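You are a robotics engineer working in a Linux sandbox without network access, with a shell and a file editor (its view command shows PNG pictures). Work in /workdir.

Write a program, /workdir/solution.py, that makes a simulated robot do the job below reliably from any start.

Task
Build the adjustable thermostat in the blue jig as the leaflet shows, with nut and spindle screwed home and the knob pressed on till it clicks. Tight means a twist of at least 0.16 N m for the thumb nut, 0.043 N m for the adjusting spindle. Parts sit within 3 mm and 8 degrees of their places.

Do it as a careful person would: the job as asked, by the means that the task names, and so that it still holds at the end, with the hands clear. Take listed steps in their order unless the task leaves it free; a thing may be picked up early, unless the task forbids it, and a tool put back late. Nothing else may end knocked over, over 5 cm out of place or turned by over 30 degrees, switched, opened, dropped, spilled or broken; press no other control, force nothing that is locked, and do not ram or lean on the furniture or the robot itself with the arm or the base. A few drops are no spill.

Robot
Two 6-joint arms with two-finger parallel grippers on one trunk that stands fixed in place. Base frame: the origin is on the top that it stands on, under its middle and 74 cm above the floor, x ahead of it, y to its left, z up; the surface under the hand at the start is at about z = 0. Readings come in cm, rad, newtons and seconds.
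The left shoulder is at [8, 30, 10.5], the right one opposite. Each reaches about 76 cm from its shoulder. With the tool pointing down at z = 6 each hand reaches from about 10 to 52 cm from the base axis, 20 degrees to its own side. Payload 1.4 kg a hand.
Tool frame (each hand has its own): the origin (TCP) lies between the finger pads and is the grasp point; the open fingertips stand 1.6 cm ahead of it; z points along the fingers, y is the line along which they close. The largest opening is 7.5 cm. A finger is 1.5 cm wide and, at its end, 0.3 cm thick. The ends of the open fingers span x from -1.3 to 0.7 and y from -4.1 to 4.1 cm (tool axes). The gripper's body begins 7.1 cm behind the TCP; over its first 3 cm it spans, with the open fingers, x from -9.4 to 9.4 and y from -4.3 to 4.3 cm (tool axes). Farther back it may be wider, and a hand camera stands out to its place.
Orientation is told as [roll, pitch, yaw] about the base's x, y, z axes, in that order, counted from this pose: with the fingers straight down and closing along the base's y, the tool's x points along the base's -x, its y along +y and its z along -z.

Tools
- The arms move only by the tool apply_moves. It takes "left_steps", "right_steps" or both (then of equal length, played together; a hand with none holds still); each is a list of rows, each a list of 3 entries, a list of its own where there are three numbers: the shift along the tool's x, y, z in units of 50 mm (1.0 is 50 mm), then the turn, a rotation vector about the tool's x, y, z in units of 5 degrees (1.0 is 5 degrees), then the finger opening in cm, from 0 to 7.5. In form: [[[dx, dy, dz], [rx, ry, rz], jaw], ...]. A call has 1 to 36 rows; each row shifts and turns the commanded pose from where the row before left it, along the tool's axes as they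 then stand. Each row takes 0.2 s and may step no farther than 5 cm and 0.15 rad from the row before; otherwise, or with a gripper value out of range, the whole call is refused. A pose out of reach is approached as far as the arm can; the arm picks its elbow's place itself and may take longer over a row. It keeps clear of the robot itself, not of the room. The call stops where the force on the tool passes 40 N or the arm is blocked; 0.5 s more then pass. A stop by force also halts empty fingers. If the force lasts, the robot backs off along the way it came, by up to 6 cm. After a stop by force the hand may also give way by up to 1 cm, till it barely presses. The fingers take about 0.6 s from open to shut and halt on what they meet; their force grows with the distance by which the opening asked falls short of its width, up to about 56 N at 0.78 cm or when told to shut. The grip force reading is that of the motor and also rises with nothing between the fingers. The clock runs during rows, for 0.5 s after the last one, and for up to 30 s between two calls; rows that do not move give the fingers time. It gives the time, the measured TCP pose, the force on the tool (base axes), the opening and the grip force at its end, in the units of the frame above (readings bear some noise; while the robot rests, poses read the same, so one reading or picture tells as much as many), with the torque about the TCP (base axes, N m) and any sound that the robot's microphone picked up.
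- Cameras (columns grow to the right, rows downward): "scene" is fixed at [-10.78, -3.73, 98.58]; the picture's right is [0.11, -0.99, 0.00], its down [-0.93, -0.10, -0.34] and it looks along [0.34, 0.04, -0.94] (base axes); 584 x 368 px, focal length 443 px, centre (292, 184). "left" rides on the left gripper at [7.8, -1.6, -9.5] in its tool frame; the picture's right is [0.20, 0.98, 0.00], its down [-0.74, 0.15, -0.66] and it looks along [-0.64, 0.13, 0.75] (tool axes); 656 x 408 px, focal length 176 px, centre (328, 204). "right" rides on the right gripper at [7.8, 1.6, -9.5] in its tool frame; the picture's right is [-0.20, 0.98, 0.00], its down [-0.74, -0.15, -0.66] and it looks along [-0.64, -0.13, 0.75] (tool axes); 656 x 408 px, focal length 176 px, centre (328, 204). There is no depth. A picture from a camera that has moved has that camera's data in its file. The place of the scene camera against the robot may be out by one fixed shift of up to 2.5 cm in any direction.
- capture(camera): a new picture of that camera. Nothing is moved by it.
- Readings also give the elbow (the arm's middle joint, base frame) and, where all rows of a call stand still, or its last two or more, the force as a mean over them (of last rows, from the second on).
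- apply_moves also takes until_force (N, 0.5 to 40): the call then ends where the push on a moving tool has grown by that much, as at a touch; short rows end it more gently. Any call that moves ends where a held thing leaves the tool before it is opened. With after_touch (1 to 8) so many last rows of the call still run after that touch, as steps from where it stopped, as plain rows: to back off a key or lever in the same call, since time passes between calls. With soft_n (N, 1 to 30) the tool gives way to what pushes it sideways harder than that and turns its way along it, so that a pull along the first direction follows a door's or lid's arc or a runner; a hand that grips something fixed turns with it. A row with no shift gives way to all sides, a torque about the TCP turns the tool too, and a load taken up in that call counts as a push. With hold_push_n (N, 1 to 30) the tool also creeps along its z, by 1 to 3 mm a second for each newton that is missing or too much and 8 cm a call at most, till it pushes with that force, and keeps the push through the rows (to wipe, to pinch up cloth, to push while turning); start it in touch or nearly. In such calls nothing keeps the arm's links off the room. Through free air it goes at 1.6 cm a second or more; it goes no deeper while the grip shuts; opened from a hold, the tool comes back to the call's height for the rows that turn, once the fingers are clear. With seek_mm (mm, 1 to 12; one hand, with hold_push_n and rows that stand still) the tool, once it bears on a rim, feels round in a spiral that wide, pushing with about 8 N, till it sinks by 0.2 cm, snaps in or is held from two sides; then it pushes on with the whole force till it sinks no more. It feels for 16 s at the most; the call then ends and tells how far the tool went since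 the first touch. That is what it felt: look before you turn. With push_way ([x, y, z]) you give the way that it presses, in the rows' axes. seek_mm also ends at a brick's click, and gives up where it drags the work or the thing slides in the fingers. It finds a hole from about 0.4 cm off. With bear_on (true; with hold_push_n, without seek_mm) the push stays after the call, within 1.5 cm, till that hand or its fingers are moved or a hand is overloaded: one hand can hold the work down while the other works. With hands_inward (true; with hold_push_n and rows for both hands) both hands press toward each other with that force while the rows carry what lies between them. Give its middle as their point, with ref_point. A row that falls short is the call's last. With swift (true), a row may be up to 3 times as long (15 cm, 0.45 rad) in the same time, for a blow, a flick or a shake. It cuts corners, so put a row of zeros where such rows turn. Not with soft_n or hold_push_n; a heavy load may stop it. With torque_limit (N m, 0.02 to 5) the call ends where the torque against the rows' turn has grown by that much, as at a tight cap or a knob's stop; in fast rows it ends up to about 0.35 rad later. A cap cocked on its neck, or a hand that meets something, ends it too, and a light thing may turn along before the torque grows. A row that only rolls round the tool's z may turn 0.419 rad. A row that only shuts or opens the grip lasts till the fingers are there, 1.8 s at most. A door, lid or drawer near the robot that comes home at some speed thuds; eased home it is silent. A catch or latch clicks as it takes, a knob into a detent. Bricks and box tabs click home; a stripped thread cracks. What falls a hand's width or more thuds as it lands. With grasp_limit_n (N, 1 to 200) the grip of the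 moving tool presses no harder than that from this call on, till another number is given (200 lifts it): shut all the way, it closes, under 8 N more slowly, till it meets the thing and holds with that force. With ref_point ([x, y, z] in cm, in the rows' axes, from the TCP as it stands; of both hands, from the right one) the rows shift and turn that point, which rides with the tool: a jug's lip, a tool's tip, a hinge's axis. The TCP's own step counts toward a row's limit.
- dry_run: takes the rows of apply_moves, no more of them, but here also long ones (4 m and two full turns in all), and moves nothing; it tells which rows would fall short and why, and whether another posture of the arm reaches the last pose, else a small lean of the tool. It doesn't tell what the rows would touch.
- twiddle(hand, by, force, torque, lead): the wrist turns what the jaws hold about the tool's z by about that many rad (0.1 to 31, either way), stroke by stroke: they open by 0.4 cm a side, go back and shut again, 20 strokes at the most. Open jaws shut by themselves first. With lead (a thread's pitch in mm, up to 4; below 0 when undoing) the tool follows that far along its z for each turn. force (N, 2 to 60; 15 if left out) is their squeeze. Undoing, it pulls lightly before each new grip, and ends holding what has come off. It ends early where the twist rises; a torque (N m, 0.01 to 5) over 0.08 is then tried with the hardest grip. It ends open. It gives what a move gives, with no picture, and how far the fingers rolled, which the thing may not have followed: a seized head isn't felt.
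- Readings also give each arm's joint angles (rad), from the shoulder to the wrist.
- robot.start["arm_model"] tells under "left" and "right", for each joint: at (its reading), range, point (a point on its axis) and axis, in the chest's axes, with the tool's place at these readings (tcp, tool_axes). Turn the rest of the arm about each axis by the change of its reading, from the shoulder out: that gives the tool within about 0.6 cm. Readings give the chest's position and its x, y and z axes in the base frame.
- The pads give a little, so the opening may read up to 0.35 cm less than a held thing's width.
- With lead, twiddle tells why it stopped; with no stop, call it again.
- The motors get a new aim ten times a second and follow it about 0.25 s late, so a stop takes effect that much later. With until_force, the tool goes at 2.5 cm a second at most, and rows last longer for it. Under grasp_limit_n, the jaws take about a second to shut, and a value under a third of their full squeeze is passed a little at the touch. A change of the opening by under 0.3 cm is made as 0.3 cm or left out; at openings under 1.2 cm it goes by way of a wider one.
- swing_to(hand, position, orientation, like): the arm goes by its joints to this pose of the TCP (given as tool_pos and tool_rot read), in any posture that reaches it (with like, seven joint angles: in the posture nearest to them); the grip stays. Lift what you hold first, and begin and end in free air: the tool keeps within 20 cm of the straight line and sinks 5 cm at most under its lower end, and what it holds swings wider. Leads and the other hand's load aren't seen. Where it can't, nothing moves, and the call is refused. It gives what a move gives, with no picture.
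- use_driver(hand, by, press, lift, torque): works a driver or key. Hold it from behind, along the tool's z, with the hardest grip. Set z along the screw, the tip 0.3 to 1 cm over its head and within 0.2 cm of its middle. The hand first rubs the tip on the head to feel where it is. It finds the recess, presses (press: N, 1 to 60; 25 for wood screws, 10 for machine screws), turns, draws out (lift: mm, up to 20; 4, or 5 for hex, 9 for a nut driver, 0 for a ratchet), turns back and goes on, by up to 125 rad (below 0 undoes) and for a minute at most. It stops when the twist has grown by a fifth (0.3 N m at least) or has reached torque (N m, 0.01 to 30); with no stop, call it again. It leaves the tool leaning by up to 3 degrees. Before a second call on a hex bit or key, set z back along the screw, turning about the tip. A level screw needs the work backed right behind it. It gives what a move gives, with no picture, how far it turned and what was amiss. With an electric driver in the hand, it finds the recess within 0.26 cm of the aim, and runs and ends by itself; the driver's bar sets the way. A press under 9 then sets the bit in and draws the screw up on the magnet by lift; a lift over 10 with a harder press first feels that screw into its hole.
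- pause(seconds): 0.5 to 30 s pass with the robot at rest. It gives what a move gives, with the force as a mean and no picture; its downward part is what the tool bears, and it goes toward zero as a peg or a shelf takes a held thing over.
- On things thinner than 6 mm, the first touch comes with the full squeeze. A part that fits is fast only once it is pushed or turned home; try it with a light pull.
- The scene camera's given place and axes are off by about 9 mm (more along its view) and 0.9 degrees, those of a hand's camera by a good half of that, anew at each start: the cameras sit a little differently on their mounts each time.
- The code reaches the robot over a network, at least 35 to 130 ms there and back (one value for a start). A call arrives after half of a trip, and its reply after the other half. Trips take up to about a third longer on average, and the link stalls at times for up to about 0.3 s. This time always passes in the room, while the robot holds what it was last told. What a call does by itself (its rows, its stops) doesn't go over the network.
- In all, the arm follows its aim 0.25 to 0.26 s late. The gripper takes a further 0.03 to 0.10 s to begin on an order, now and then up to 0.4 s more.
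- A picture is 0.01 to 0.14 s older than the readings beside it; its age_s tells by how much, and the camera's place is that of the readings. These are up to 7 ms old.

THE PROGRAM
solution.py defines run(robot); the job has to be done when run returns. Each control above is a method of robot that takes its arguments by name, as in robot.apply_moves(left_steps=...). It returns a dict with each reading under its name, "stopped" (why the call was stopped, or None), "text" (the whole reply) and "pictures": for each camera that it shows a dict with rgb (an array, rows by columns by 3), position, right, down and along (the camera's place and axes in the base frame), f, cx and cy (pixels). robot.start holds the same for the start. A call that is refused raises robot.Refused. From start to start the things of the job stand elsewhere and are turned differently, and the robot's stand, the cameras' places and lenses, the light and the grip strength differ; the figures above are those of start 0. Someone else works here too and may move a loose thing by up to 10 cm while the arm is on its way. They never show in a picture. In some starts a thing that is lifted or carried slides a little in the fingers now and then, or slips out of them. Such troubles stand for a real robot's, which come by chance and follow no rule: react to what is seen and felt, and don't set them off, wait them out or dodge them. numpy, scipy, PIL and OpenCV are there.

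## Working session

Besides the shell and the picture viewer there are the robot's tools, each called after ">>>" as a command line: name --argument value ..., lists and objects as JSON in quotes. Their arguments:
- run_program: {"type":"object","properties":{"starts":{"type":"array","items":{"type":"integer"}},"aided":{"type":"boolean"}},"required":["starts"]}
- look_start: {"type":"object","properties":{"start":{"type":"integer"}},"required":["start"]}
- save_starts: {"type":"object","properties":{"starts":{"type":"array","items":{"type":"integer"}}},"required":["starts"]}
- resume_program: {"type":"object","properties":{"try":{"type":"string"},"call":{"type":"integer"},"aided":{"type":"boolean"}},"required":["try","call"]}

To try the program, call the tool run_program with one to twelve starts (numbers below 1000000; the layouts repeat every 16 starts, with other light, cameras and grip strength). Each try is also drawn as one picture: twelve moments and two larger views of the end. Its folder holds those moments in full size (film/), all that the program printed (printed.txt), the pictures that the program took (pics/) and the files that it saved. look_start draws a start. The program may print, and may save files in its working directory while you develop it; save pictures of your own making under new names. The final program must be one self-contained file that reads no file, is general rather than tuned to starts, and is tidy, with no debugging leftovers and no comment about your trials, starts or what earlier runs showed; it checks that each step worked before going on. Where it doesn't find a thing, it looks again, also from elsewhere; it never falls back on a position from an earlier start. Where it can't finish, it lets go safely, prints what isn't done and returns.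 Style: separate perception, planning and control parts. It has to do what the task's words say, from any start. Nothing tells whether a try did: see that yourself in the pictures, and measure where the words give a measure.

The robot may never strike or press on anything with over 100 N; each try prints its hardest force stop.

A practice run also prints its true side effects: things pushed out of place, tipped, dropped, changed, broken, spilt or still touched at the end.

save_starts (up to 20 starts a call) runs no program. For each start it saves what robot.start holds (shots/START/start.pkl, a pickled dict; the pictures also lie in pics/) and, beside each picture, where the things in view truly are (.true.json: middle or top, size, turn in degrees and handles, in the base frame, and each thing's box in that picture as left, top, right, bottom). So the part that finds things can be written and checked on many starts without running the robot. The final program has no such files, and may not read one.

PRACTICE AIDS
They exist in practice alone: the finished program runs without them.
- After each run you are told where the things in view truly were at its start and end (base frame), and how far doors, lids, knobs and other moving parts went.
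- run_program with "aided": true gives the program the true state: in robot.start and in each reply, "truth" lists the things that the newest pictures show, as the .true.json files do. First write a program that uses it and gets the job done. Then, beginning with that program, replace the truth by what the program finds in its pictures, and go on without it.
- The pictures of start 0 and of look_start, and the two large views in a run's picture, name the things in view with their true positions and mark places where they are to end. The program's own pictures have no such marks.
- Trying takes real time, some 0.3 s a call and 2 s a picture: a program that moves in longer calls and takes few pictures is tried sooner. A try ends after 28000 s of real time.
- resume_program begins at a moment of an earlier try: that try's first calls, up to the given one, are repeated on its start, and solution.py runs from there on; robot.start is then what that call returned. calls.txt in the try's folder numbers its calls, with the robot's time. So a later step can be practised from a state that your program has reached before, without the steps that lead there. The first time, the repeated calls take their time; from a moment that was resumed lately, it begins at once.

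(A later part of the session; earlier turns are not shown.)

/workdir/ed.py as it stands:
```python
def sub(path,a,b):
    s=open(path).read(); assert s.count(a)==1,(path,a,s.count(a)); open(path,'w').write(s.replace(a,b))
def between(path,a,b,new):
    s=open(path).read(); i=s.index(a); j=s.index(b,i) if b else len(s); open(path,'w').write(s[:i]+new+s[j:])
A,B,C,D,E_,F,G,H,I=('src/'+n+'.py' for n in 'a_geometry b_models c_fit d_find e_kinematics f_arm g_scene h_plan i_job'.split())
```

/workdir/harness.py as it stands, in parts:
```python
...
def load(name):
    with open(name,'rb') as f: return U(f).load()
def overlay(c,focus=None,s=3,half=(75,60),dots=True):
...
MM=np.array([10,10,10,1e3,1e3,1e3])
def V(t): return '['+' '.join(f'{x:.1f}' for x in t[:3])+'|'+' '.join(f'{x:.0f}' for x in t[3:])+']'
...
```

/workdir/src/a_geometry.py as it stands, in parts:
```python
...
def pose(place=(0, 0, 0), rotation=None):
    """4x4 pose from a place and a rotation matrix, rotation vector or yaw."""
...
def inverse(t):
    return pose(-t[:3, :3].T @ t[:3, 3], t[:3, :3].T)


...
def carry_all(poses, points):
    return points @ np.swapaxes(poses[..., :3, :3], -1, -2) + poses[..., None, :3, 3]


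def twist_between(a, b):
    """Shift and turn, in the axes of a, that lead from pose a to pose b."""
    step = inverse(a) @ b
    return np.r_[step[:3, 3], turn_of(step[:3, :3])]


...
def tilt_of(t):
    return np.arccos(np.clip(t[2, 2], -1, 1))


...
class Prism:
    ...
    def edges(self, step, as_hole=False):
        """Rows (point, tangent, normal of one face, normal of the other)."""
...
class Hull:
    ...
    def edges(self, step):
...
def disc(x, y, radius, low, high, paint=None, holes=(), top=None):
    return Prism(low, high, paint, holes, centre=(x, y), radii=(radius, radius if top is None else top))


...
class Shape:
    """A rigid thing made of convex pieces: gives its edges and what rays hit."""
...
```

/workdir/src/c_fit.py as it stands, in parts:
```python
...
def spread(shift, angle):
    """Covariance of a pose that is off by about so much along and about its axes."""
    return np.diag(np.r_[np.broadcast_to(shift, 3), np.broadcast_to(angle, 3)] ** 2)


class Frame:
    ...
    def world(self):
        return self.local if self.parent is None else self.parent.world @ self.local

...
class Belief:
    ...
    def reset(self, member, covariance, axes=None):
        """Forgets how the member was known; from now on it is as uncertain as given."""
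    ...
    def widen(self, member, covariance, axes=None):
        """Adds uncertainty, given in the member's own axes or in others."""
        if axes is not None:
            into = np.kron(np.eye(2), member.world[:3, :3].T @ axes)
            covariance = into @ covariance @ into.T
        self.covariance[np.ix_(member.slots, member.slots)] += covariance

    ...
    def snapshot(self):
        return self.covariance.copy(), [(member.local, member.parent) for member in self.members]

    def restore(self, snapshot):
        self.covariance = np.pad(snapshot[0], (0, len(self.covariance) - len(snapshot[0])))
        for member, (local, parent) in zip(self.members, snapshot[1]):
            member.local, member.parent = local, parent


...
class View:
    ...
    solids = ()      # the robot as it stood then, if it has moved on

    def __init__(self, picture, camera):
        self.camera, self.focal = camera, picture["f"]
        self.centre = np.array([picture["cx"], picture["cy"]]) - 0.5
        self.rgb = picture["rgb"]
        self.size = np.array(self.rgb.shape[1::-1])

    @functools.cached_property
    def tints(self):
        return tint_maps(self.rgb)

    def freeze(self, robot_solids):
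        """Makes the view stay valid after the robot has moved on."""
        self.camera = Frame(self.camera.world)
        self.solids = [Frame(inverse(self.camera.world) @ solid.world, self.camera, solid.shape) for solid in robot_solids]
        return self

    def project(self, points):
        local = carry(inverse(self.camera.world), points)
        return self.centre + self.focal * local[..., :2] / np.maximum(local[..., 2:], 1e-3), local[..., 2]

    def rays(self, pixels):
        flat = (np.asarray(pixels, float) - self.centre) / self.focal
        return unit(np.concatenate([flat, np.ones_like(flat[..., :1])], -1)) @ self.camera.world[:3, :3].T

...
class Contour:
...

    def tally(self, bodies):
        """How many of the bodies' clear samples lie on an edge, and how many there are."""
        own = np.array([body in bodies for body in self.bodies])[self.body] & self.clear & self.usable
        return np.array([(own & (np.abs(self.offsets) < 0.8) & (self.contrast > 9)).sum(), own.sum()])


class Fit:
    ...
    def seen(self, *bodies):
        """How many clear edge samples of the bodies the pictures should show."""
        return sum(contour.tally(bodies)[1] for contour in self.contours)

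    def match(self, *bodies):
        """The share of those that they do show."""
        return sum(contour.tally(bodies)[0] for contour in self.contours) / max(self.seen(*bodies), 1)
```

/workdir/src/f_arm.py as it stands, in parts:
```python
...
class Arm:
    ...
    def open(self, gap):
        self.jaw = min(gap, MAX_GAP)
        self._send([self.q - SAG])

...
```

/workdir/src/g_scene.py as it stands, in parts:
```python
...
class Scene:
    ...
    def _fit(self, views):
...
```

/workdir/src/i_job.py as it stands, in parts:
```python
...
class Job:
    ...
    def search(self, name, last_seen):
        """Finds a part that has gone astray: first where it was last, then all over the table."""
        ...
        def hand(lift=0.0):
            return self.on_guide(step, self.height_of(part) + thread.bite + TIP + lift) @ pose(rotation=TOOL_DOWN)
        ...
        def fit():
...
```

View /workdir/v/m.png

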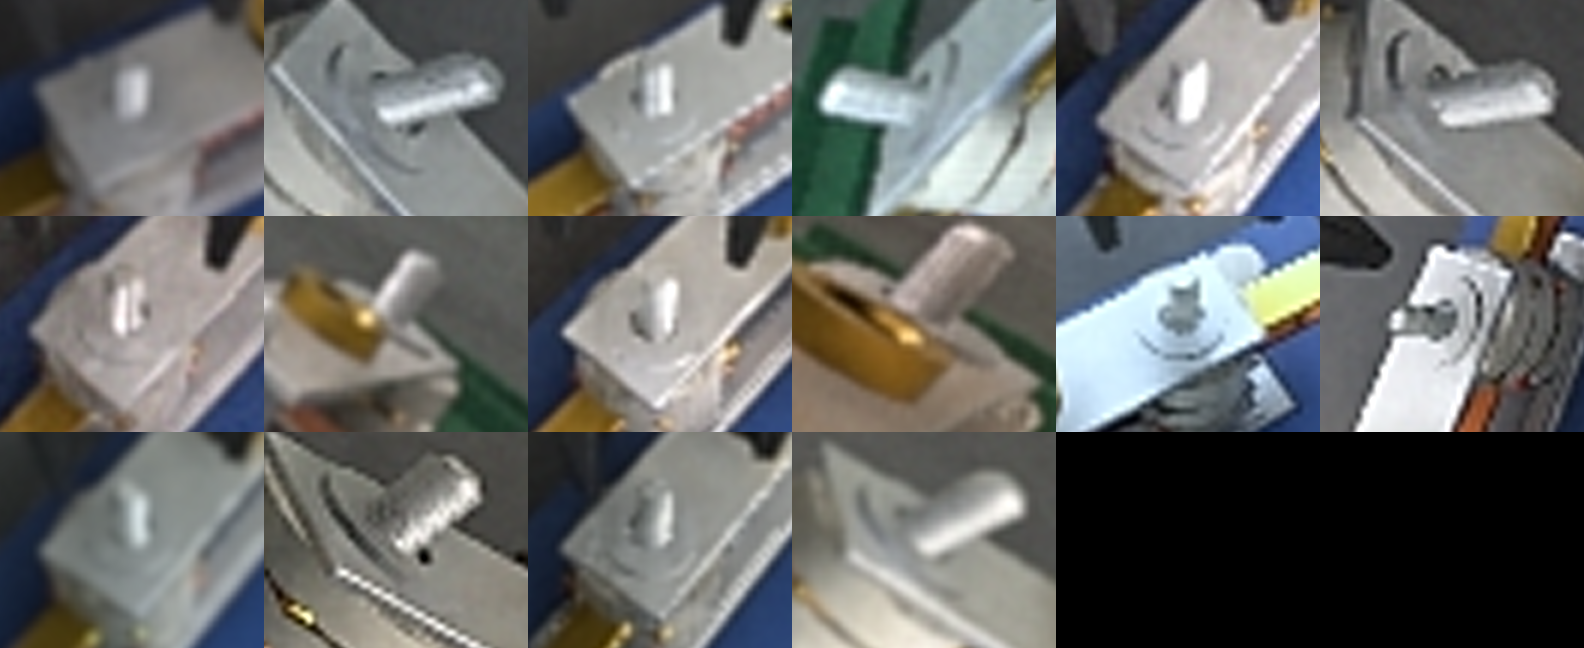

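```bash
cd /workdir && cp -r src old/src_1300 && cat > e5.py <<'E'
from ed import *
sub(C,'''    def freeze(self, robot_solids):''','''    @functools.cached_property
    def ridges(self):
        """How much each pixel looks like an edge (0 to 1), for normals in eight directions."""
        smooth = cv2.GaussianBlur(np.float32(self.rgb), (0, 0), 0.7)
        x, y = (cv2.Sobel(smooth, -1, *order, scale=0.25) for order in ((1, 0), (0, 1)))
        slopes = np.stack([np.linalg.norm(x * np.cos(a) + y * np.sin(a), axis=2) for a in np.arange(8) * np.pi / 8], -1)
        steepest = cv2.dilate(slopes.max(2), np.ones((3, 3), np.uint8))[..., None]
        return np.minimum(slopes / 12, 1) * (slopes / (steepest + 1e-3)) ** 2

    def freeze(self, robot_solids):''')
sub(C,'''    def tally(self, bodies):''','''    def support(self, body, poses):
        """How many of the body's clear samples would lie on edges, were it at each of these poses."""
        own = np.flatnonzero((self.body == self.bodies.index(body)) & self.clear & self.usable)
        stride = len(own) // 90 + 1
        own, view = own[::stride], self.view
        x, y = np.clip(np.rint(view.project(carry_all(poses, self.rows[own, :3]))[0]).astype(int), 0, view.size - 1).T
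        ways = np.rint(np.arctan2(self.normals[own, 1], self.normals[own, 0]) * 8 / np.pi).astype(int) % 8
        return stride * view.ridges[y.T, x.T, ways].sum(1)

    def tally(self, bodies):''')
E
./py e5.py; cat > t19.py <<'E'
import sys,glob,re
from harness import *
rnd=np.random.default_rng(0)
def poses_of(tw):
    p=np.tile(np.eye(4),(len(tw),1,1)); p[:,:3,:3]=Rotation.from_rotvec(tw[:,3:]).as_matrix(); p[:,:3,3]=tw[:,:3]; return p
def scan(s,fit,part,centre,pivot,doubt):
    cs=[c for c in fit.contours if part in c.bodies]
    rel=inverse(pivot)@centre
    def score(tw): 
        P=pivot@poses_of(tw)@rel
        return sum(c.support(part,P) for c in cs)
    tw=rnd.normal(size=(4000,6))*doubt*rnd.choice([.15,.5,1.],(4000,1)); tw[0]=0
    sc=score(tw); fine=np.minimum(doubt,[.05,.05,.05,.02,.02,.02])
    for k,size in ((150,1.),(60,.6)):
        best=tw[np.argsort(-sc)[:k]]; tw=np.repeat(best,12,0)+rnd.normal(size=(k*12,6))*fine*size; tw[::12]=best; sc=score(tw).reshape(k,12)
        tw=tw.reshape(k,12,6)[np.arange(k),sc.argmax(1)]; sc=sc.max(1)
    out=[]; o=np.argsort(-sc); tw=tw[o]; sc=sc[o]; pts=part.shape.edges[::10,:3]
    P=pivot@poses_of(tw)@rel; W=carry_all(P,pts)
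    for k in range(len(tw)):
        if len(out)<3 and all(np.linalg.norm(W[k]-W[j],axis=1).max()>.12 for j in out): out.append(k)
    return [(P[k],sc[k],tw[k]) for k in out]
for f in sorted(glob.glob(sys.argv[1])):
    s,views,part=load(f); n=int(f[-12:-8]); arm=[a for a in s.rig.arms if a.load][0]
    line=[l for l in open(f[:f.index('dbg')]+'log.txt') if f'look{n} ' in l][0]; m=re.search(r'=([\d.]+)/(\d+).*HELD\[.*\|(\S+)/(\S+)\]',line)
    s.belief.widen(part,-spread((0.1, 0.01, 0.1), (0.02, 0.05, 0.01)), arm.hand.world[:3, :3]) if 0 else None
    s.belief.reset(part,spread(.02,.006))
    loc0=part.local.copy(); before=s.belief.snapshot(); fit=s._fit(views); t=time.time()
    txt=f'{f[10:17]} {n} {part.name[:5]} old {m.group(1) if m else 0} T{m.group(3) if m else 0}/{m.group(4) if m else 0} | tight {fit.match(part):.2f}/{fit.seen(part)} t{np.degrees(tilt_of(part.world)):.0f} '
    pivot=arm.hand.world@pose((.12,0,1.3)); m0=fit.match(part)
    s0=sum(c.support(part,part.world[None]) for c in fit.contours if part in c.bodies)[0]
    res=[]
    for P,sc,tw in scan(s,fit,part,arm.hand.world@loc0,pivot,np.array([.4,.02,.3,.06,.18,.03])):
        part.put(P,arm.hand); s.belief.reset(part,spread(.03,.012))
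        f2=Fit(s.belief,[(v,[part]) for v in views],s.things+s.robot_solids,only=[part])
        res.append((f2.match(part),f2.seen(part),sc/max(s0,1e-3),np.degrees(tilt_of(part.world)),twist_between(pivot,part.world@inverse(inverse(pivot)@arm.hand.world@loc0))))
    b=max(res,key=lambda r:r[0])
    if b[0]>m0+.03 or (m and float(m.group(1))>m0+.03) or m0<.7: print(txt,f'| scan {b[0]:.2f}/{b[1]} x{b[2]:.2f} t{b[3]:.0f}',V(b[4]*MM),f'{time.time()-t:.1f}s',flush=True)
E
time ./py t19.py 'runs/026*/dbg/*load.pkl'
```

```text
tart11/ 41 bimet old 0.61 T2/2 | tight 0.62/302 t1  | scan 0.71/280 x1.12 t4 [0.1 0.7 0.8|-65 8 -23] 0.3s
tart11/ 57 pin old 0.88 T1/1 | tight 0.80/10 t0  | scan 0.74/31 x2.04 t10 [1.3 0.2 0.9|57 -155 -16] 0.2s
tart11/ 98 coppe old 0.75 T2/0 | tight 0.76/417 t0  | scan 0.80/417 x1.02 t1 [0.0 0.7 0.5|-15 9 -4] 0.2s
tart11/ 115 space old 0.79 T1/1 | tight 0.77/111 t1  | scan 0.82/129 x1.05 t2 [0.0 -0.0 0.0|9 -15 26] 0.2s
tart11/ 128 brass old 0.86 T2/1 | tight 0.83/340 t1  | scan 0.86/361 x1.08 t2 [0.3 0.5 0.2|19 7 10] 0.3s
tart11/ 167 washe old 0.75 T0/1 | tight 0.70/106 t0  | scan 0.74/107 x1.06 t0 [0.6 -0.1 -0.4|-4 -0 -7] 0.2s
tart12/ 40 bimet old 0.81 T3/2 | tight 0.78/270 t0  | scan 0.93/268 x1.22 t3 [0.5 0.0 -1.0|42 20 5] 0.3s
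tart12/ 55 pin old 0.61 T1/2 | tight 0.35/31 t1  | scan 0.73/44 x2.05 t7 [5.6 0.1 -3.4|94 82 -60] 0.2s
tart12/ 99 coppe old 0.76 T2/2 | tight 0.78/336 t0  | scan 0.81/346 x1.10 t1 [-0.1 0.6 0.2|24 7 11] 0.3s
tart12/ 113 space old 0.85 T1/0 | tight 0.81/81 t0  | scan 0.85/177 x1.08 t1 [-0.0 -0.1 0.1|-5 12 -24] 0.3s
tart12/ 130 brass old 0.71 T4/1 | tight 0.69/350 t0  | scan 0.83/362 x1.26 t3 [1.2 0.4 -1.1|61 10 17] 0.3s
tart12/ 206 bridg old 0.71 T176/3 | tight 0.65/397 t1  | scan 0.70/388 x0.98 t3 [-0.1 -0.1 -0.2|-35 -9 7] 0.3s
tart12/ 227 nut old 0.63 T1/3 | tight 0.52/134 t1  | scan 0.71/139 x1.23 t8 [0.4 0.3 0.7|55 -142 15] 0.2s
tart12/ 228 nut old 0.53 T1/3 | tight 0.53/55 t3  | scan 0.98/46 x1.70 t10 [-4.9 0.9 3.1|-12 222 9] 0.1s
tart12/ 242 nut old 0.46 T1/1 | tight 0.45/118 t1  | scan 0.54/101 x1.30 t14 [-2.0 0.1 0.1|-64 219 -7] 0.2s
tart13/ 40 bimet old 0.76 T2/0 | tight 0.72/221 t1  | scan 0.81/230 x1.20 t2 [0.2 -0.1 1.0|-1 26 15] 0.3s
tart13/ 55 pin old 0.61 T2/1 | tight 0.47/17 t0  | scan 0.57/14 x2.07 t22 [1.3 0.2 -1.9|45 -383 16] 0.2s
tart14/ 52 bimet old 0.81 T1/0 | tight 0.82/234 t0  | scan 0.85/247 x1.10 t2 [0.0 0.3 0.3|-37 12 -9] 0.3s
tart14/ 67 pin old 0.89 T1/0 | tight 0.78/9 t1  | scan 0.48/27 x1.73 t4 [-5.0 0.6 3.2|-53 41 43] 0.2s
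tart14/ 109 coppe old 0.83 T3/2 | tight 0.75/486 t0  | scan 0.85/478 x1.14 t3 [0.5 0.3 -0.5|52 0 10] 0.3s
tart14/ 138 brass old 0.81 T2/2 | tight 0.79/388 t0  | scan 0.88/390 x1.13 t4 [0.9 0.3 -0.8|62 -3 13] 0.3s
tart2/d 59 pin old 0.90 T0/1 | tight 0.70/10 t0  | scan 0.80/10 x1.09 t4 [-1.2 -0.1 1.5|-36 49 -13] 0.1s
tart2/d 68 pin old 0.72 T1/1 | tight 0.55/33 t1  | scan 0.85/26 x1.76 t3 [1.6 0.1 -4.2|-47 47 1] 0.2s
tart2/d 80 tube old 0.85 T1/3 | tight 0.82/88 t0  | scan 0.80/108 x1.15 t2 [0.3 0.2 0.1|8 -30 19] 0.2s
tart2/d 121 space old 0.90 T0/1 | tight 0.86/133 t1  | scan 0.86/133 x1.09 t0 [0.1 -0.0 -0.1|11 7 26] 0.2s
tart2/d 134 brass old 0.71 T2/3 | tight 0.69/390 t1  | scan 0.89/404 x1.24 t2 [0.7 0.4 -0.6|28 12 16] 0.3s
tart2/d 173 washe old 0.80 T1/0 | tight 0.78/87 t0  | scan 0.84/92 x1.09 t2 [-0.3 0.4 0.5|1 -27 -9] 0.2s
tart2/d 185 nut old 0.49 T1/2 | tight 0.55/146 t1  | scan 0.59/144 x1.02 t2 [0.5 -0.2 -0.2|-30 7 -77] 0.2s
tart2/d 189 nut old 0.64 T1/7 | tight 0.63/134 t7  | scan 0.66/133 x1.06 t8 [-0.2 0.5 -0.2|-39 27 -12] 0.2s
tart3/d 30 brack old 0.66 T1/1 | tight 0.64/494 t1  | scan 0.82/498 x1.23 t1 [1.0 0.4 1.2|2 -33 -11] 0.4s
tart3/d 40 bimet old 0.80 T1/1 | tight 0.83/163 t0  | scan 0.89/155 x1.11 t2 [-1.2 0.5 3.4|-16 17 14] 0.1s
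tart3/d 56 pin old 0.85 T0/1 | tight 0.63/35 t0  | scan 0.69/26 x1.31 t7 [3.4 0.1 -4.2|-48 -116 29] 0.2s
tart3/d 74 tube old 0.94 T1/1 | tight 0.93/101 t1  | scan 0.97/95 x1.14 t0 [0.3 -0.1 0.0|3 0 34] 0.2s
tart3/d 100 coppe old 0.83 T3/3 | tight 0.81/445 t2  | scan 0.89/442 x1.06 t3 [0.2 0.2 0.4|24 26 6] 0.3s
tart3/d 196 bridg old 0.93 T0/1 | tight 0.88/281 t0  | scan 0.93/343 x0.96 t1 [-0.2 0.1 0.5|-1 -21 8] 0.3s
tart3/d 220 nut old 0.68 T2/2 | tight 0.66/145 t1  | scan 0.67/149 x1.15 t6 [0.3 -0.1 0.8|32 -97 -17] 0.3s
tart4/d 34 bimet old 0.83 T1/1 | tight 0.73/240 t1  | scan 0.89/253 x1.11 t3 [-1.4 0.7 2.3|-23 -59 13] 0.3s
tart4/d 48 pin old 0.70 T2/3 | tight 0.61/23 t1  | scan 0.75/24 x1.48 t10 [0.2 -0.4 1.5|42 -141 -28] 0.2s
tart5/d 35 bimet old 0.89 T1/1 | tight 0.82/276 t1  | scan 0.87/275 x1.02 t1 [0.0 0.3 0.6|15 9 6] 0.3s
tart5/d 50 pin old 0.75 T1/1 | tight 0.50/30 t0  | scan 0.84/25 x1.48 t4 [0.9 -0.2 -1.0|-27 -58 5] 0.2s
tart5/d 88 coppe old 0.82 T1/1 | tight 0.78/380 t1  | scan 0.88/380 x1.07 t2 [0.7 0.3 -0.7|-5 12 -5] 0.3s
tart5/d 104 space old 0.91 T1/1 | tight 0.90/118 t1  | scan 0.93/131 x1.03 t1 [-0.1 -0.1 0.1|15 6 -15] 0.2s
tart5/d 116 brass old 0.82 T1/1 | tight 0.78/387 t0  | scan 0.89/389 x1.13 t2 [0.3 0.3 -0.3|43 0 7] 0.4s
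tart5/d 166 washe old 0.79 T0/0 | tight 0.85/79 t0  | scan 0.89/72 x1.05 t4 [0.2 -0.0 -0.7|2 65 23] 0.2s
tart6/d 55 pin old 0.58 T1/1 | tight 0.39/28 t1  | scan 0.83/23 x1.63 t14 [2.5 -0.2 -1.3|21 -226 -27] 0.2s
tart6/d 95 coppe old 0.85 T1/2 | tight 0.75/339 t1  | scan 0.86/297 x1.15 t3 [0.0 0.5 0.6|53 -10 13] 0.3s
tart6/d 137 space old 0.84 T2/2 | tight 0.84/108 t1  | scan 0.90/104 x1.04 t3 [-0.3 -0.0 0.4|40 -3 7] 0.2s
tart7/d 56 bimet old 0.79 T4/2 | tight 0.75/350 t0  | scan 0.81/355 x0.97 t1 [0.3 0.5 0.3|23 9 -27] 0.4s
tart7/d 74 pin old 1.00 T3/0 | tight 0.90/10 t0  | scan 0.54/41 x1.27 t23 [4.2 0.1 -2.5|7 -394 37] 0.2s
tart7/d 100 space old 0.85 T1/2 | tight 0.78/95 t0  | scan 0.86/134 x1.09 t2 [-0.2 -0.0 0.2|28 22 -18] 0.2s
tart7/d 142 brass old 0.85 T4/3 | tight 0.79/410 t0  | scan 0.86/402 x1.06 t2 [0.5 0.0 -0.5|40 10 -8] 0.3s
tart7/d 186 washe old 0.89 T1/1 | tight 0.89/81 t0  | scan 0.96/74 x1.17 t1 [0.5 -0.4 -0.2|-12 -21 -20] 0.2s
tart8/d 35 brack old 0.97 T7/6 | tight 0.82/369 t2  | scan 0.81/369 x1.03 t2 [-0.2 0.0 0.2|0 -1 -0] 0.4s
tart8/d 48 bimet old 0.45 T14/14 | tight 0.17/339 t0  | scan 0.40/317 x3.96 t15 [1.3 -0.4 -0.7|87 -244 -12] 0.3s
tart8/d 66 pin old 1.00 T1/0 | tight 0.58/26 t0  | scan 0.92/24 x1.26 t3 [-0.1 0.0 -0.5|-7 55 12] 0.2s
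real	1m25.996s
user	2m27.727s
sys	0m0.731s
```

```bash
cd /workdir && awk '/DONE pin/,/DONE brass/' runs/026_start2/log.txt | grep -v "settle\|route\|objection" | cut -c1-200 | head -90
```

```text
[700 662s] DONE pin T[22.5, 4.0, 3.2] -8/0 z[2.6, 3.9] T[22.5, 6.0, 4.0] -90/0 z[1.9, 6.1]
[700 662s] CHECKPOINT 3 call 700
[724 672s] transfer tube [24.2  15.98 -0.  ] 2.9s 18 0 1.86 left contact [-0.   -0.25  1.05] toolz [-0.01 -0.   -1.  ] toolx [-1.    0.02  0.01] [0. 1. 0.]
[729 677s]   look75 tube=1.00/49 jig=0.96/421 l[-0.7 0.1 0.2|-3 0 -1] part [0.0 -0.1 0.0|0 -0 -0] sig [0.5 0.6 0.0|2 2 5]
[731 679s]   look76 tube=0.97/59 jig=0.98/413 l[-0.2 0.2 -0.1|-2 2 -3] part [-0.0 0.0 0.0|-0 -0 -0] sig [0.5 0.6 0.0|2 2 5]
[733 680s]   look77 tube=1.00/55 jig=0.97/405 l[-0.1 0.2 0.1|1 -2 2] part [0.0 0.0 0.0|-0 0 0] sig [0.5 0.6 0.0|2 2 5]
[737 683s]   look78 tube=1.00/59 jig=0.96/395 l[0.1 -0.2 0.0|-3 -1 0] part [0.0 0.0 0.0|-0 -0 0] sig [0.5 0.6 0.0|2 2 5]
[738 684s] shut 0.84 17.40
[739 685s]   look79 tube=0.93/28 jig=0.96/395 HELD[-7 0 -0|0/1] l[-0.1 -0.0 -0.0|2 -0 -0] part [0.1 0.1 0.1|-3 3 -1] sig [0.2 0.4 0.5|22 16 14]
[743 690s] PICKED tube left 0.84 T[23.5, 16.0, 4.1] -2/2 z[3.1, 5.2]
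[748 696s] viewpoint right 0.6s [23.15  8.06  6.83] [  0.16 -20.47   5.74]
[753 706s]   look80 tube=0.85/114 jig=0.95/484 HELD[-7 -0 -0|1/3] l[-0.3 -0.4 0.8|-1 -3 -3] r[-0.7 1.1 -0.0|7 -4 -1] part [0.0 -0.1 0.2|-51 -2 -6] sig [0.1 0.3 0.3|22 11 16]
[760 715s]   look81 tube=0.83/83 jig=0.93/493 HELD[-7 -0 -0|2/1] l[-0.9 0.2 0.1|-0 -3 2] r[-0.0 0.1 -0.1|-1 1 1] part [0.1 0.0 0.0|1 -3 -1] sig [0.1 0.3 0.2|18 9 15]
[763 718s]   look82 tube=0.80/83 jig=0.94/484 HELD[-7 -0 1|3/1] l[0.1 0.3 0.2|-1 0 -1] r[-0.0 -0.0 0.0|0 0 -0] part [0.0 0.0 0.0|1 -1 -0] sig [0.1 0.2 0.2|17 8 14]
[766 721s]   look83 tube=0.85/85 jig=0.94/484 HELD[-7 -0 -0|4/2] l[-0.3 -0.1 -0.1|-1 -0 -0] r[0.0 -0.0 0.0|0 -0 0] part [0.1 0.0 -0.0|3 -3 2] sig [0.1 0.3 0.2|16 10 16]
[770 726s]   look84 tube=0.81/81 jig=0.93/490 HELD[-7 -0 0|5/3] l[-0.3 -0.2 0.1|0 -1 -0] r[0.0 0.1 0.0|0 -1 1] part [0.0 -0.0 -0.0|1 -2 -1] sig [0.2 0.3 0.2|17 11 17]
[776 734s]   look85 tube=0.85/85 jig=0.93/491 HELD[-7 -0 1|4/2] l[0.3 0.3 -0.3|-1 0 0] r[-0.1 -0.1 -0.3|1 -0 -0] part [0.0 -0.0 -0.0|-1 1 -6] sig [0.2 0.3 0.2|16 11 18]
[782 742s]   look86 tube=0.68/95 jig=0.95/478 HELD[-7 -1 0|3/2] l[-0.8 -0.5 0.2|-0 1 1] r[0.0 -0.1 -0.1|0 -0 -0] part [-0.1 -0.1 0.0|2 6 -2] sig [0.2 0.3 0.3|16 11 18]
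[788 747s]   look87 tube=0.84/116 jig=0.94/484 l[-1.1 -0.3 0.4|-0 -2 -0] r[0.0 0.0 -0.0|1 -0 -0] part [0.2 0.2 0.2|-5 1 -8] sig [0.2 0.3 0.3|17 10 24]
[788 747s] SEATED tube match 0.84/116 [-0.2 0.2 0.2|-5 -3 1563] h 0.64 tilt 0.4 T[22.5, 8.1, 3.6] -90/0 z[2.6, 4.6]
[788 747s] DONE tube T[22.5, 8.1, 3.6] -90/0 z[2.6, 4.6] T[22.5, 6.0, 4.0] -90/0 z[1.9, 6.1]
[788 747s] CHECKPOINT 4 call 788
[832 760s] transfer spacer [ 28.77 -14.11   1.62] 5.8s 37 0 1.57 right contact [0.08 0.08 0.09] toolz [ 0.    0.01 -1.  ] toolx [-0.71 -0.71 -0.01] [ 0.97 -0.26 -0.01]
[837 764s]   look88 space=0.89/88 jig=0.98/257 r[-0.3 0.4 -0.2|2 2 1] part [0.1 -0.0 0.0|-0 0 0] sig [0.6 0.5 0.0|2 3 0]
[840 767s]   look89 space=0.93/97 jig=1.00/271 r[-0.0 0.7 -0.1|1 1 -3] part [-0.1 -0.0 0.0|-0 0 0] sig [0.6 0.5 0.0|2 3 0]
[843 769s]   look90 space=0.96/99 jig=0.96/276 r[-0.3 0.3 -0.0|-0 -2 1] part [-0.0 -0.0 0.0|-0 0 0] sig [0.6 0.5 0.0|2 3 0]
[852 774s]   look91 space=0.96/101 jig=0.99/283 r[0.4 0.2 0.0|1 2 -0] part [0.0 0.0 0.0|-0 0 0] sig [0.6 0.4 0.0|2 3 0]
[861 780s]   look92 space=0.96/101 jig=1.00/275 r[0.1 -0.2 -0.1|-0 1 0] part [-0.0 -0.0 0.0|-0 0 0] sig [0.6 0.4 0.0|2 3 0]
[870 785s]   look93 space=0.95/102 jig=0.97/282 r[0.0 -0.0 -0.0|0 -1 1] part [-0.0 -0.0 0.0|-0 0 0] sig [0.6 0.4 0.0|2 2 0]
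[871 786s] shut 2.02 15.30
[872 787s]   look94 space=0.92/78 jig=1.00/280 HELD[-6 0 -0|0/1] r[-0.1 -0.1 0.2|1 -0 -0] part [-0.1 -0.3 0.3|-0 14 -0] sig [0.3 0.2 0.4|18 15 15]
[876 791s] PICKED spacer right 2.02 T[28.3, -14.0, 5.0] -73/2 z[4.7, 5.4]
[881 798s] viewpoint left 0.7s [23.16  8.06  4.97] [11.17 17.2   3.43]
[885 805s]   look95 space=0.72/134 jig=0.85/657 HELD[-5 -1 3|2/4] l[-0.4 -0.8 -0.1|1 2 1] r[-1.2 0.7 -0.1|3 -7 1] part [1.7 1.4 -3.2|58 -20 0] sig [0.2 0.1 0.2|15 15 18]
[889 810s] REFIT ['spacer'] 0.63 -> 0.63 [0.0 -0.0 0.0|-2 9 -0]
[889 810s]   look96 space=0.63/114 jig=0.86/642 HELD[-5 -0 3|3/1] l[-0.1 0.1 -0.0|-0 0 -0] r[-1.2 0.3 0.2|3 -3 -0] part [0.0 -0.0 0.0|-2 9 -0] sig [0.1 0.1 0.2|13 13 18]
[892 815s]   look97 space=0.65/106 jig=0.85/646 HELD[-5 -1 3|2/2] l[0.0 -0.0 -0.0|-0 -0 -0] r[-0.4 -0.1 -0.1|-0 -1 -1] part [0.0 -0.0 0.0|1 1 -0] sig [0.1 0.1 0.2|12 12 18]
[898 822s] REFIT ['spacer'] 0.60 -> 0.60 [0.0 -0.0 0.0|-0 1 -0]
[898 822s]   look98 space=0.60/88 jig=0.83/637 HELD[-5 -1 3|3/2] l[0.0 0.0 0.0|0 -0 0] r[-0.2 0.6 0.4|-0 -1 1] part [0.0 -0.0 0.0|-0 1 -0] sig [0.1 0.1 0.2|11 11 18]
[906 831s]   look99 space=0.67/89 jig=0.84/642 HELD[-6 -0 3|3/1] l[0.0 0.1 -0.0|-0 1 -0] r[0.1 -0.1 -0.2|1 -1 1] part [-0.0 -0.0 0.0|2 3 -0] sig [0.1 0.1 0.2|10 10 18]
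[912 836s]   look100 space=0.66/80 jig=0.83/633 HELD[-5 -1 2|2/2] l[0.1 -0.0 0.0|-0 0 -0] r[-0.3 0.1 -0.2|2 -1 0] part [0.0 -0.1 0.1|2 2 -0] sig [0.2 0.1 0.2|13 13 21]
[918 849s] REFIT ['spacer'] 0.58 -> 0.76 [-1.5 -1.2 3.3|-35 12 -2]
[918 849s]   look101 space=0.76/62 jig=0.86/656 HELD[-7 -0 -1|2/2] l[0.0 0.0 0.0|0 -0 0] r[-0.3 0.3 -0.0|1 -0 -1] part [-1.5 -1.2 3.3|-35 12 -2] sig [0.2 0.2 0.3|25 22 38]
[925 856s]   look102 space=0.67/102 jig=0.88/648 l[0.0 0.0 -0.0|0 -0 0] r[-0.0 0.0 0.4|1 -4 2] part [-0.2 -0.1 0.1|9 5 -0] sig [0.2 0.2 0.2|16 17 0]
[925 856s] SEATED spacer match 0.67/102 [0.1 0.2 0.1|9 -11 -2618] h 0.63 tilt 0.8 T[22.6, 8.1, 2.9] 42/0 z[2.6, 3.2]
[925 856s] DONE spacer T[22.6, 8.1, 2.9] 42/0 z[2.6, 3.2] T[22.5, 6.0, 4.0] -90/0 z[1.9, 6.1]
[925 856s] CHECKPOINT 5 call 925
[979 871s] transfer copper [25.74 25.91  1.42] 6.3s 47 0 1.64 left contact [ 0.12 -0.   -0.22] toolz [ 0.04  0.01 -1.  ] toolx [-0.08  1.    0.01] [ 0.01  1.   -0.  ]
[984 875s]   look103 coppe=0.90/204 jig=1.00/32 l[-0.7 -0.6 0.4|4 -2 0] part [0.2 -0.3 0.0|-0 0 -0] sig [0.5 0.7 0.0|5 2 2]
[986 877s]   look104 coppe=0.87/246 jig=1.00/23 l[-0.7 -0.6 0.7|-1 -1 1] part [-0.1 -0.1 0.0|-0 0 0] sig [0.5 0.7 0.0|5 2 2]
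[993 881s]   look105 coppe=0.86/226 jig=1.00/19 l[-0.2 -0.4 0.0|-3 0 -0] part [-0.1 -0.0 0.0|0 -0 -0] sig [0.4 0.7 0.0|5 2 2]
[997 884s] REFIT [''] 0.61 -> 0.61 [0.0 -0.3 0.6|-0 -1 -2]
[997 884s]   look106 coppe=0.86/254 jig=1.00/15 l[0.0 -0.3 0.6|-0 -1 -2] part [-0.0 -0.0 -0.0|0 -0 -0] sig [0.4 0.7 0.0|5 1 2]
[998 885s] shut 1.78 16.30
[999 886s]   look107 coppe=0.88/222 jig=1.00/7 HELD[-7 0 -0|0/2] l[-0.1 0.0 -0.1|-1 1 1] part [-0.2 -0.4 -0.2|2 -9 5] sig [0.3 0.1 0.5|23 11 4]
[1004 893s] PICKED copper left 1.78 T[25.0, 25.6, 4.6] -85/2 z[4.3, 4.8]
[1009 898s] viewpoint right 1.8s [23.22  7.98  4.83] [  4.38 -17.83  11.14]
[1013 907s]   look108 coppe=0.84/426 jig=0.90/633 HELD[-7 -1 -1|2/1] l[-0.8 -0.4 0.6|-3 -2 -0] r[-1.3 -0.3 -0.8|3 -3 -1] part [-0.3 0.1 0.2|-6 17 -10] sig [0.2 0.1 0.3|11 4 3]
[1017 913s]   look109 coppe=0.79/407 jig=0.89/630 HELD[-7 0 -0|2/0] l[-0.2 -0.3 0.1|-1 1 -2] r[-0.0 0.1 -0.0|-0 -0 0] part [0.0 0.0 0.0|-2 -1 1] sig [0.1 0.1 0.2|8 3 3]
[1020 917s]   look110 coppe=0.77/395 jig=0.91/606 HELD[-7 -0 -0|3/2] l[-0.3 0.4 0.2|1 -1 -1] r[-0.0 -0.0 0.1|0 -0 -0] part [0.1 0.0 -0.1|-4 -0 1] sig [0.1 0.1 0.2|8 3 2]
[1023 920s]   look111 coppe=0.83/399 jig=0.90/611 HELD[-7 -0 -0|3/2] l[0.1 -0.0 -0.3|-1 -1 -0] r[-0.0 -0.0 0.0|0 0 0] part [-0.0 0.0 -0.0|-3 -0 1] sig [0.1 0.1 0.2|7 3 2]
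[1028 926s]   look112 coppe=0.80/380 jig=0.91/592 HELD[-7 -0 -1|3/2] l[0.5 0.1 0.4|1 2 -2] r[0.0 -0.0 -0.0|-0 -0 0] part [0.0 0.0 -0.1|-3 -1 0] sig [0.1 0.1 0.2|7 3 2]
[1031 931s]   look113 coppe=0.71/370 jig=0.91/575 HELD[-7 -0 -0|3/3] l[-0.1 -0.2 -0.5|0 1 1] r[0.0 -0.0 -0.0|-0 -0 0] part [-0.0 0.3 0.1|-2 -0 -4] sig [0.1 0.1 0.2|11 7 3]
[1037 952s]   look114 coppe=0.65/346 jig=0.90/529 HELD[-7 -0 -1|2/2] l[-0.7 -0.2 0.4|1 -2 0] r[0.0 -0.0 -0.0|0 -0 0] part [0.0 0.1 -0.0|-2 -1 -2] sig [0.2 0.1 0.2|14 8 3]
[1043 959s]   look115 coppe=0.81/354 jig=0.89/665 l[-0.4 -0.1 0.1|-2 -1 1] r[0.0 -0.0 0.0|-0 -1 -0] part [0.2 0.8 0.3|10 4 31] sig [0.2 0.1 0.2|16 6 4]
[1043 959s] SEATED copper match 0.81/354 [0.1 0.7 0.3|10 4 31] h 1.27 tilt 0.5 T[22.6, 7.8, 3.4] -88/0 z[3.2, 3.6]
[1043 959s] DONE copper T[22.6, 7.8, 3.4] -88/0 z[3.2, 3.6] T[22.5, 6.0, 4.0] -90/0 z[1.9, 6.1]
[1043 959s] CHECKPOINT 6 call 1043
[1092 972s] transfer spacer [ 21.12 -14.02   2.41] 6.0s 43 0 1.72 right contact [0.18 0.32 0.15] toolz [ 0.09  0.14 -0.99] toolx [-0.49 -0.85 -0.17] [-0.01 -0.99 -0.17]
[1097 976s]   look116 space=0.96/78 jig=0.97/87 r[0.1 0.4 0.2|1 1 1] part [0.1 0.1 0.0|0 -0 -0] sig [0.6 0.5 0.0|2 2 0]
[1099 978s]   look117 space=0.99/81 jig=0.93/57 r[0.0 0.4 -0.0|0 0 -1] part [-0.0 0.0 0.0|0 -0 -0] sig [0.6 0.5 0.0|2 2 0]
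[1101 979s]   look118 space=0.99/85 jig=0.94/52 r[-0.0 0.3 -0.2|1 2 1] part [-0.0 -0.0 0.0|0 -0 -0] sig [0.6 0.5 0.0|2 2 0]
[1104 982s]   look119 space=1.00/84 jig=0.88/52 r[-0.2 0.2 -0.0|-1 -0 -1] part [-0.0 -0.0 0.0|0 -0 -0] sig [0.6 0.5 0.0|2 2 0]
[1105 982s] shut 2.04 15.80
[1106 983s]   look120 space=0.97/67 jig=0.88/84 HELD[-6 0 -1|0/0] r[-0.0 -0.0 -0.1|-0 -0 -0] part [-0.1 -0.4 0.3|7 5 1] sig [0.3 0.3 0.4|16 17 15]
[1111 988s] PICKED spacer right 2.04 T[20.6, -14.0, 5.7] -90/2 z[5.3, 6.0]
[1115 991s] viewpoint left 0.5s [23.23  8.06  4.96] [-0.67 19.83  7.3 ]
[1119 997s]   look121 space=0.90/135 jig=0.97/630 HELD[-7 1 -0|0/1] l[-0.3 -0.2 -0.1|-1 1 2] r[-0.9 1.0 0.2|6 -2 -3] part [-0.1 -0.1 0.1|-7 -2 -1] sig [0.1 0.2 0.2|10 10 18]
[1127 1004s]   look122 space=0.84/122 jig=0.96/652 HELD[-6 0 0|3/3] l[0.1 0.0 0.0|0 1 -1] r[-0.0 0.0 -0.1|2 -0 1] part [0.0 0.0 -0.0|2 2 0] sig [0.1 0.1 0.2|8 9 18]
[1136 1012s]   look123 space=0.87/118 jig=0.96/669 HELD[-7 1 0|3/3] l[-0.0 -0.0 -0.1|-2 -1 -1] r[-0.2 -0.1 -0.0|1 -0 -2] part [0.0 0.0 -0.0|1 0 0] sig [0.1 0.1 0.2|7 8 18]
[1146 1027s] REFIT ['spacer'] 0.58 -> 0.87 [-0.1 -0.3 -0.1|64 -65 1]
[1146 1028s]   look124 space=0.87/93 jig=0.95/608 HELD[-7 0 0|4/3] l[-0.2 0.5 -0.1|0 -1 -1] r[-0.3 -0.1 0.2|3 1 1] part [-0.1 -0.3 -0.1|64 -65 1] sig [0.2 0.2 0.2|17 15 35]
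[1156 1037s]   look125 space=0.86/99 jig=0.95/613 HELD[-7 0 0|3/2] l[-0.1 -0.1 -0.1|1 -0 0] r[-0.1 0.0 0.1|2 -0 -1] part [0.0 0.0 0.0|-0 -9 -0] sig [0.1 0.1 0.2|13 12 35]
[1160 1041s]   look126 space=0.89/80 jig=0.93/655 HELD[-7 1 1|2/1] l[0.0 -0.0 0.1|-0 -0 -0] r[0.1 0.1 -0.3|-0 0 1] part [0.0 -0.0 -0.0|1 1 0] sig [0.1 0.2 0.2|13 12 37]
[1166 1049s]   look127 space=0.93/76 jig=0.94/625 HELD[-7 0 0|2/1] l[0.0 0.0 -0.0|-0 -0 -0] r[-0.3 0.2 0.0|1 -2 -1] part [0.0 -0.0 -0.1|-3 -2 -0] sig [0.2 0.1 0.2|12 13 38]
[1173 1055s]   look128 space=0.88/96 jig=0.98/699 l[0.2 0.2 -0.1|0 -0 0] r[-0.4 0.3 0.2|2 -2 -1] part [0.4 0.1 0.6|1 -0 0] sig [0.1 0.2 0.2|15 16 0]
[1173 1055s] SEATED spacer match 0.88/96 [-0.2 0.3 0.6|1 0 2094] h 1.42 tilt 0.1 T[22.5, 8.1, 3.6] -62/0 z[3.3, 3.9]
[1173 1055s] DONE spacer T[22.5, 8.1, 3.6] -62/0 z[3.3, 3.9] T[22.5, 6.0, 4.0] -90/0 z[1.9, 6.1]
[1173 1055s] CHECKPOINT 7 call 1173
[1226 1068s] transfer brass [31.21 26.49  1.42] 6.5s 47 0 1.82 left contact [ 0.52  0.   -0.22] toolz [ 0.05  0.   -1.  ] toolx [0.05 1.   0.  ] [ 0.  1. -0.]
```

```bash
cd /workdir && cat > t18.py <<'E'
import sys,glob
from harness import *
ims=[]; name,kind,sc,hw,hh=sys.argv[1],sys.argv[2],*map(int,sys.argv[3:6])
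for f in sorted(glob.glob(f'runs/026*/dbg/*{kind}.pkl')):
    s,views,part=load(f)
    if part.name!=name or len(ims)>=24: continue
    fit=s.fit(views)
    for c in fit.contours:
        ims+= [overlay(c,part.middle,sc,(hw,hh),d) for d in (False,True)]
    print(f,fit.match(part),fit.seen(part))
ims+=[ims[0]*0]*(-len(ims)%8)
cv2.imwrite('v/m.png',np.vstack([np.hstack(ims[k:k+8]) for k in range(0,len(ims),8)]))
E
./py t18.py nut load 5 24 24
```

```text
runs/026_start12/dbg/0227load.pkl 0.6283783783783784 148
runs/026_start12/dbg/0228load.pkl 0.5272727272727272 55
runs/026_start12/dbg/0242load.pkl 0.45689655172413796 116
runs/026_start2/dbg/0185load.pkl 0.4859154929577465 142
runs/026_start2/dbg/0189load.pkl 0.6384615384615384 130
runs/026_start3/dbg/0220load.pkl 0.675392670157068 191
```

View /workdir/v/m.png

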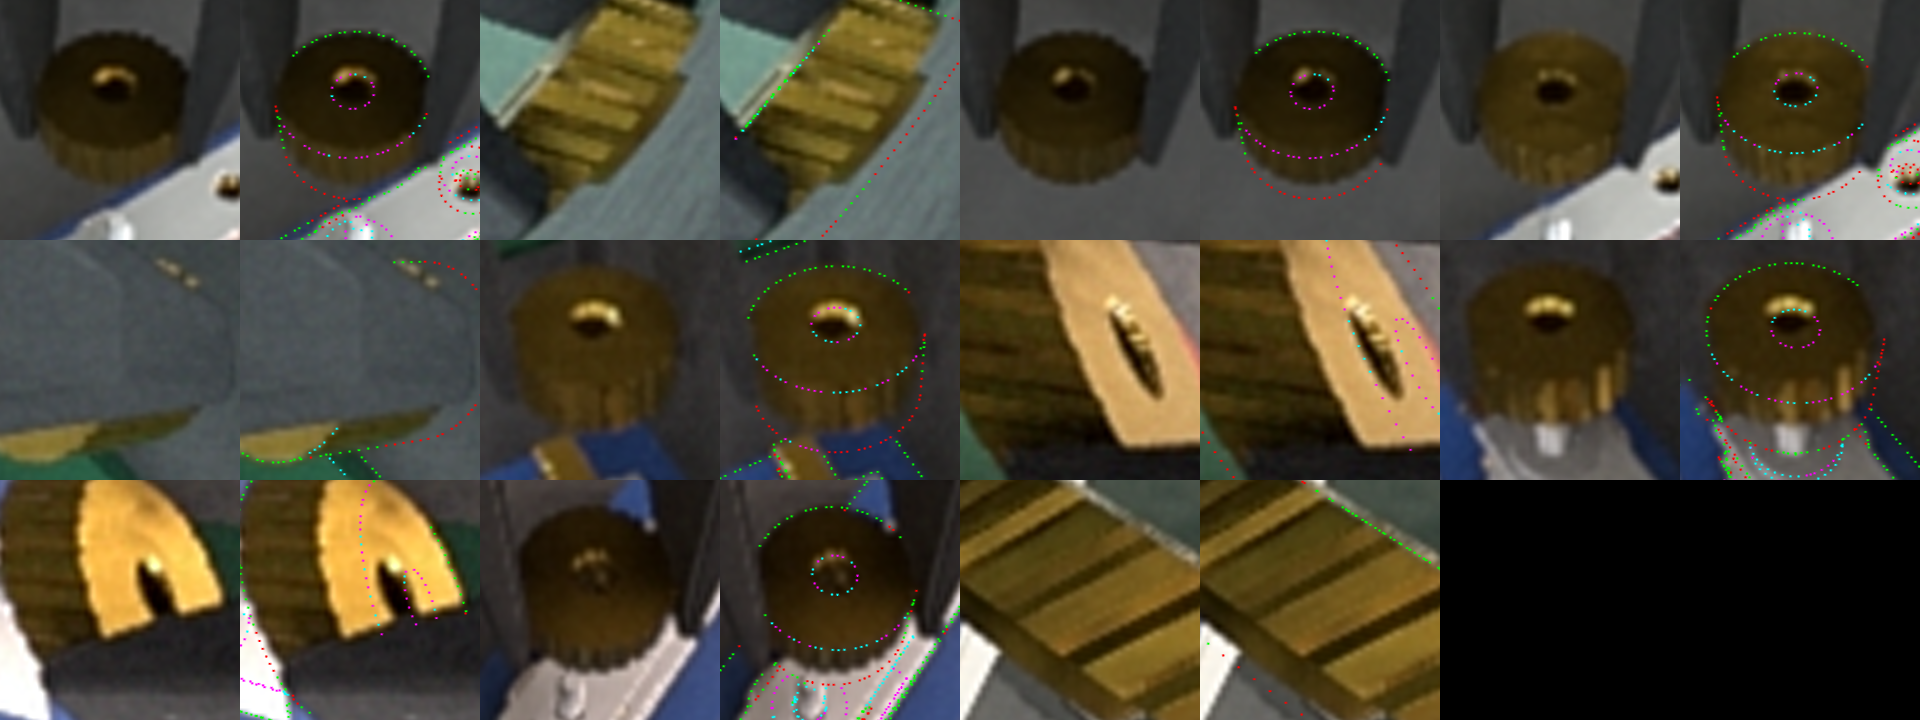

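```bash
cd /workdir && cat > t20.py <<'E'
import sys,glob
from harness import *
def nut(z,r,R=1.2,H=1.2,bore=.33): return Shape([disc(0,0,r,0,z,'brass'),disc(0,0,R,z,H,'brass',[disc(0,0,bore,z,H)])],.08)
files=[f for f in sorted(glob.glob('runs/026*/dbg/*[dt].pkl')) if f[10:17] in('tart12/','tart2/d','tart3/d') and int(f[-12:-8])>180]
data=[d for d in map(load,files) if d[2].name=='nut']; print(len(data))
def score(shape,show=False):
    tot=[];ims=[]
    for s,views,part in data:
        snap=s.belief.snapshot(); part.shape=shape; s.belief.reset(part,spread(.08,.02))
        f=s._fit(views); tot.append((f.match(part),f.seen(part)))
        if show: ims+=[overlay(f.contours[-1],part.middle,4,(48,40),d) for d in (False,True)]
        s.belief.restore(snap)
    if show:
        ims+=[ims[0]*0]*(-len(ims)%5); cv2.imwrite('v/m.png',np.vstack([np.hstack(ims[k:k+5]) for k in range(0,len(ims),5)]))
    return np.array(tot)
for z in (.2,.3,.4):
    for r in (.6,.8):
        t=score(nut(z,r)); print(z,r,t[:,0],t[:,0].mean())
score(nut(.3,.7),True)
E
./py t20.py
```

```text
9
0.2 0.6 [0.64 0.94 0.66 0.78 0.64 0.61 0.66 0.74 0.73] 0.7112630561284009
0.2 0.8 [0.52 0.94 0.66 0.8  0.57 0.65 0.66 0.62 0.79] 0.6909661090612244
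0.3 0.6 [0.87 0.98 0.83 0.94 0.92 0.66 0.84 0.84 0.83] 0.8586135264494712
0.3 0.8 [0.74 0.96 0.82 0.94 0.78 0.64 0.84 0.71 0.72] 0.7955340076193895
0.4 0.6 [0.77 0.93 0.81 0.97 0.82 0.48 0.91 0.73 0.76] 0.7976505112434054
0.4 0.8 [0.72 0.98 0.75 0.93 0.74 0.67 0.87 0.7  0.75] 0.7903276033066583
```

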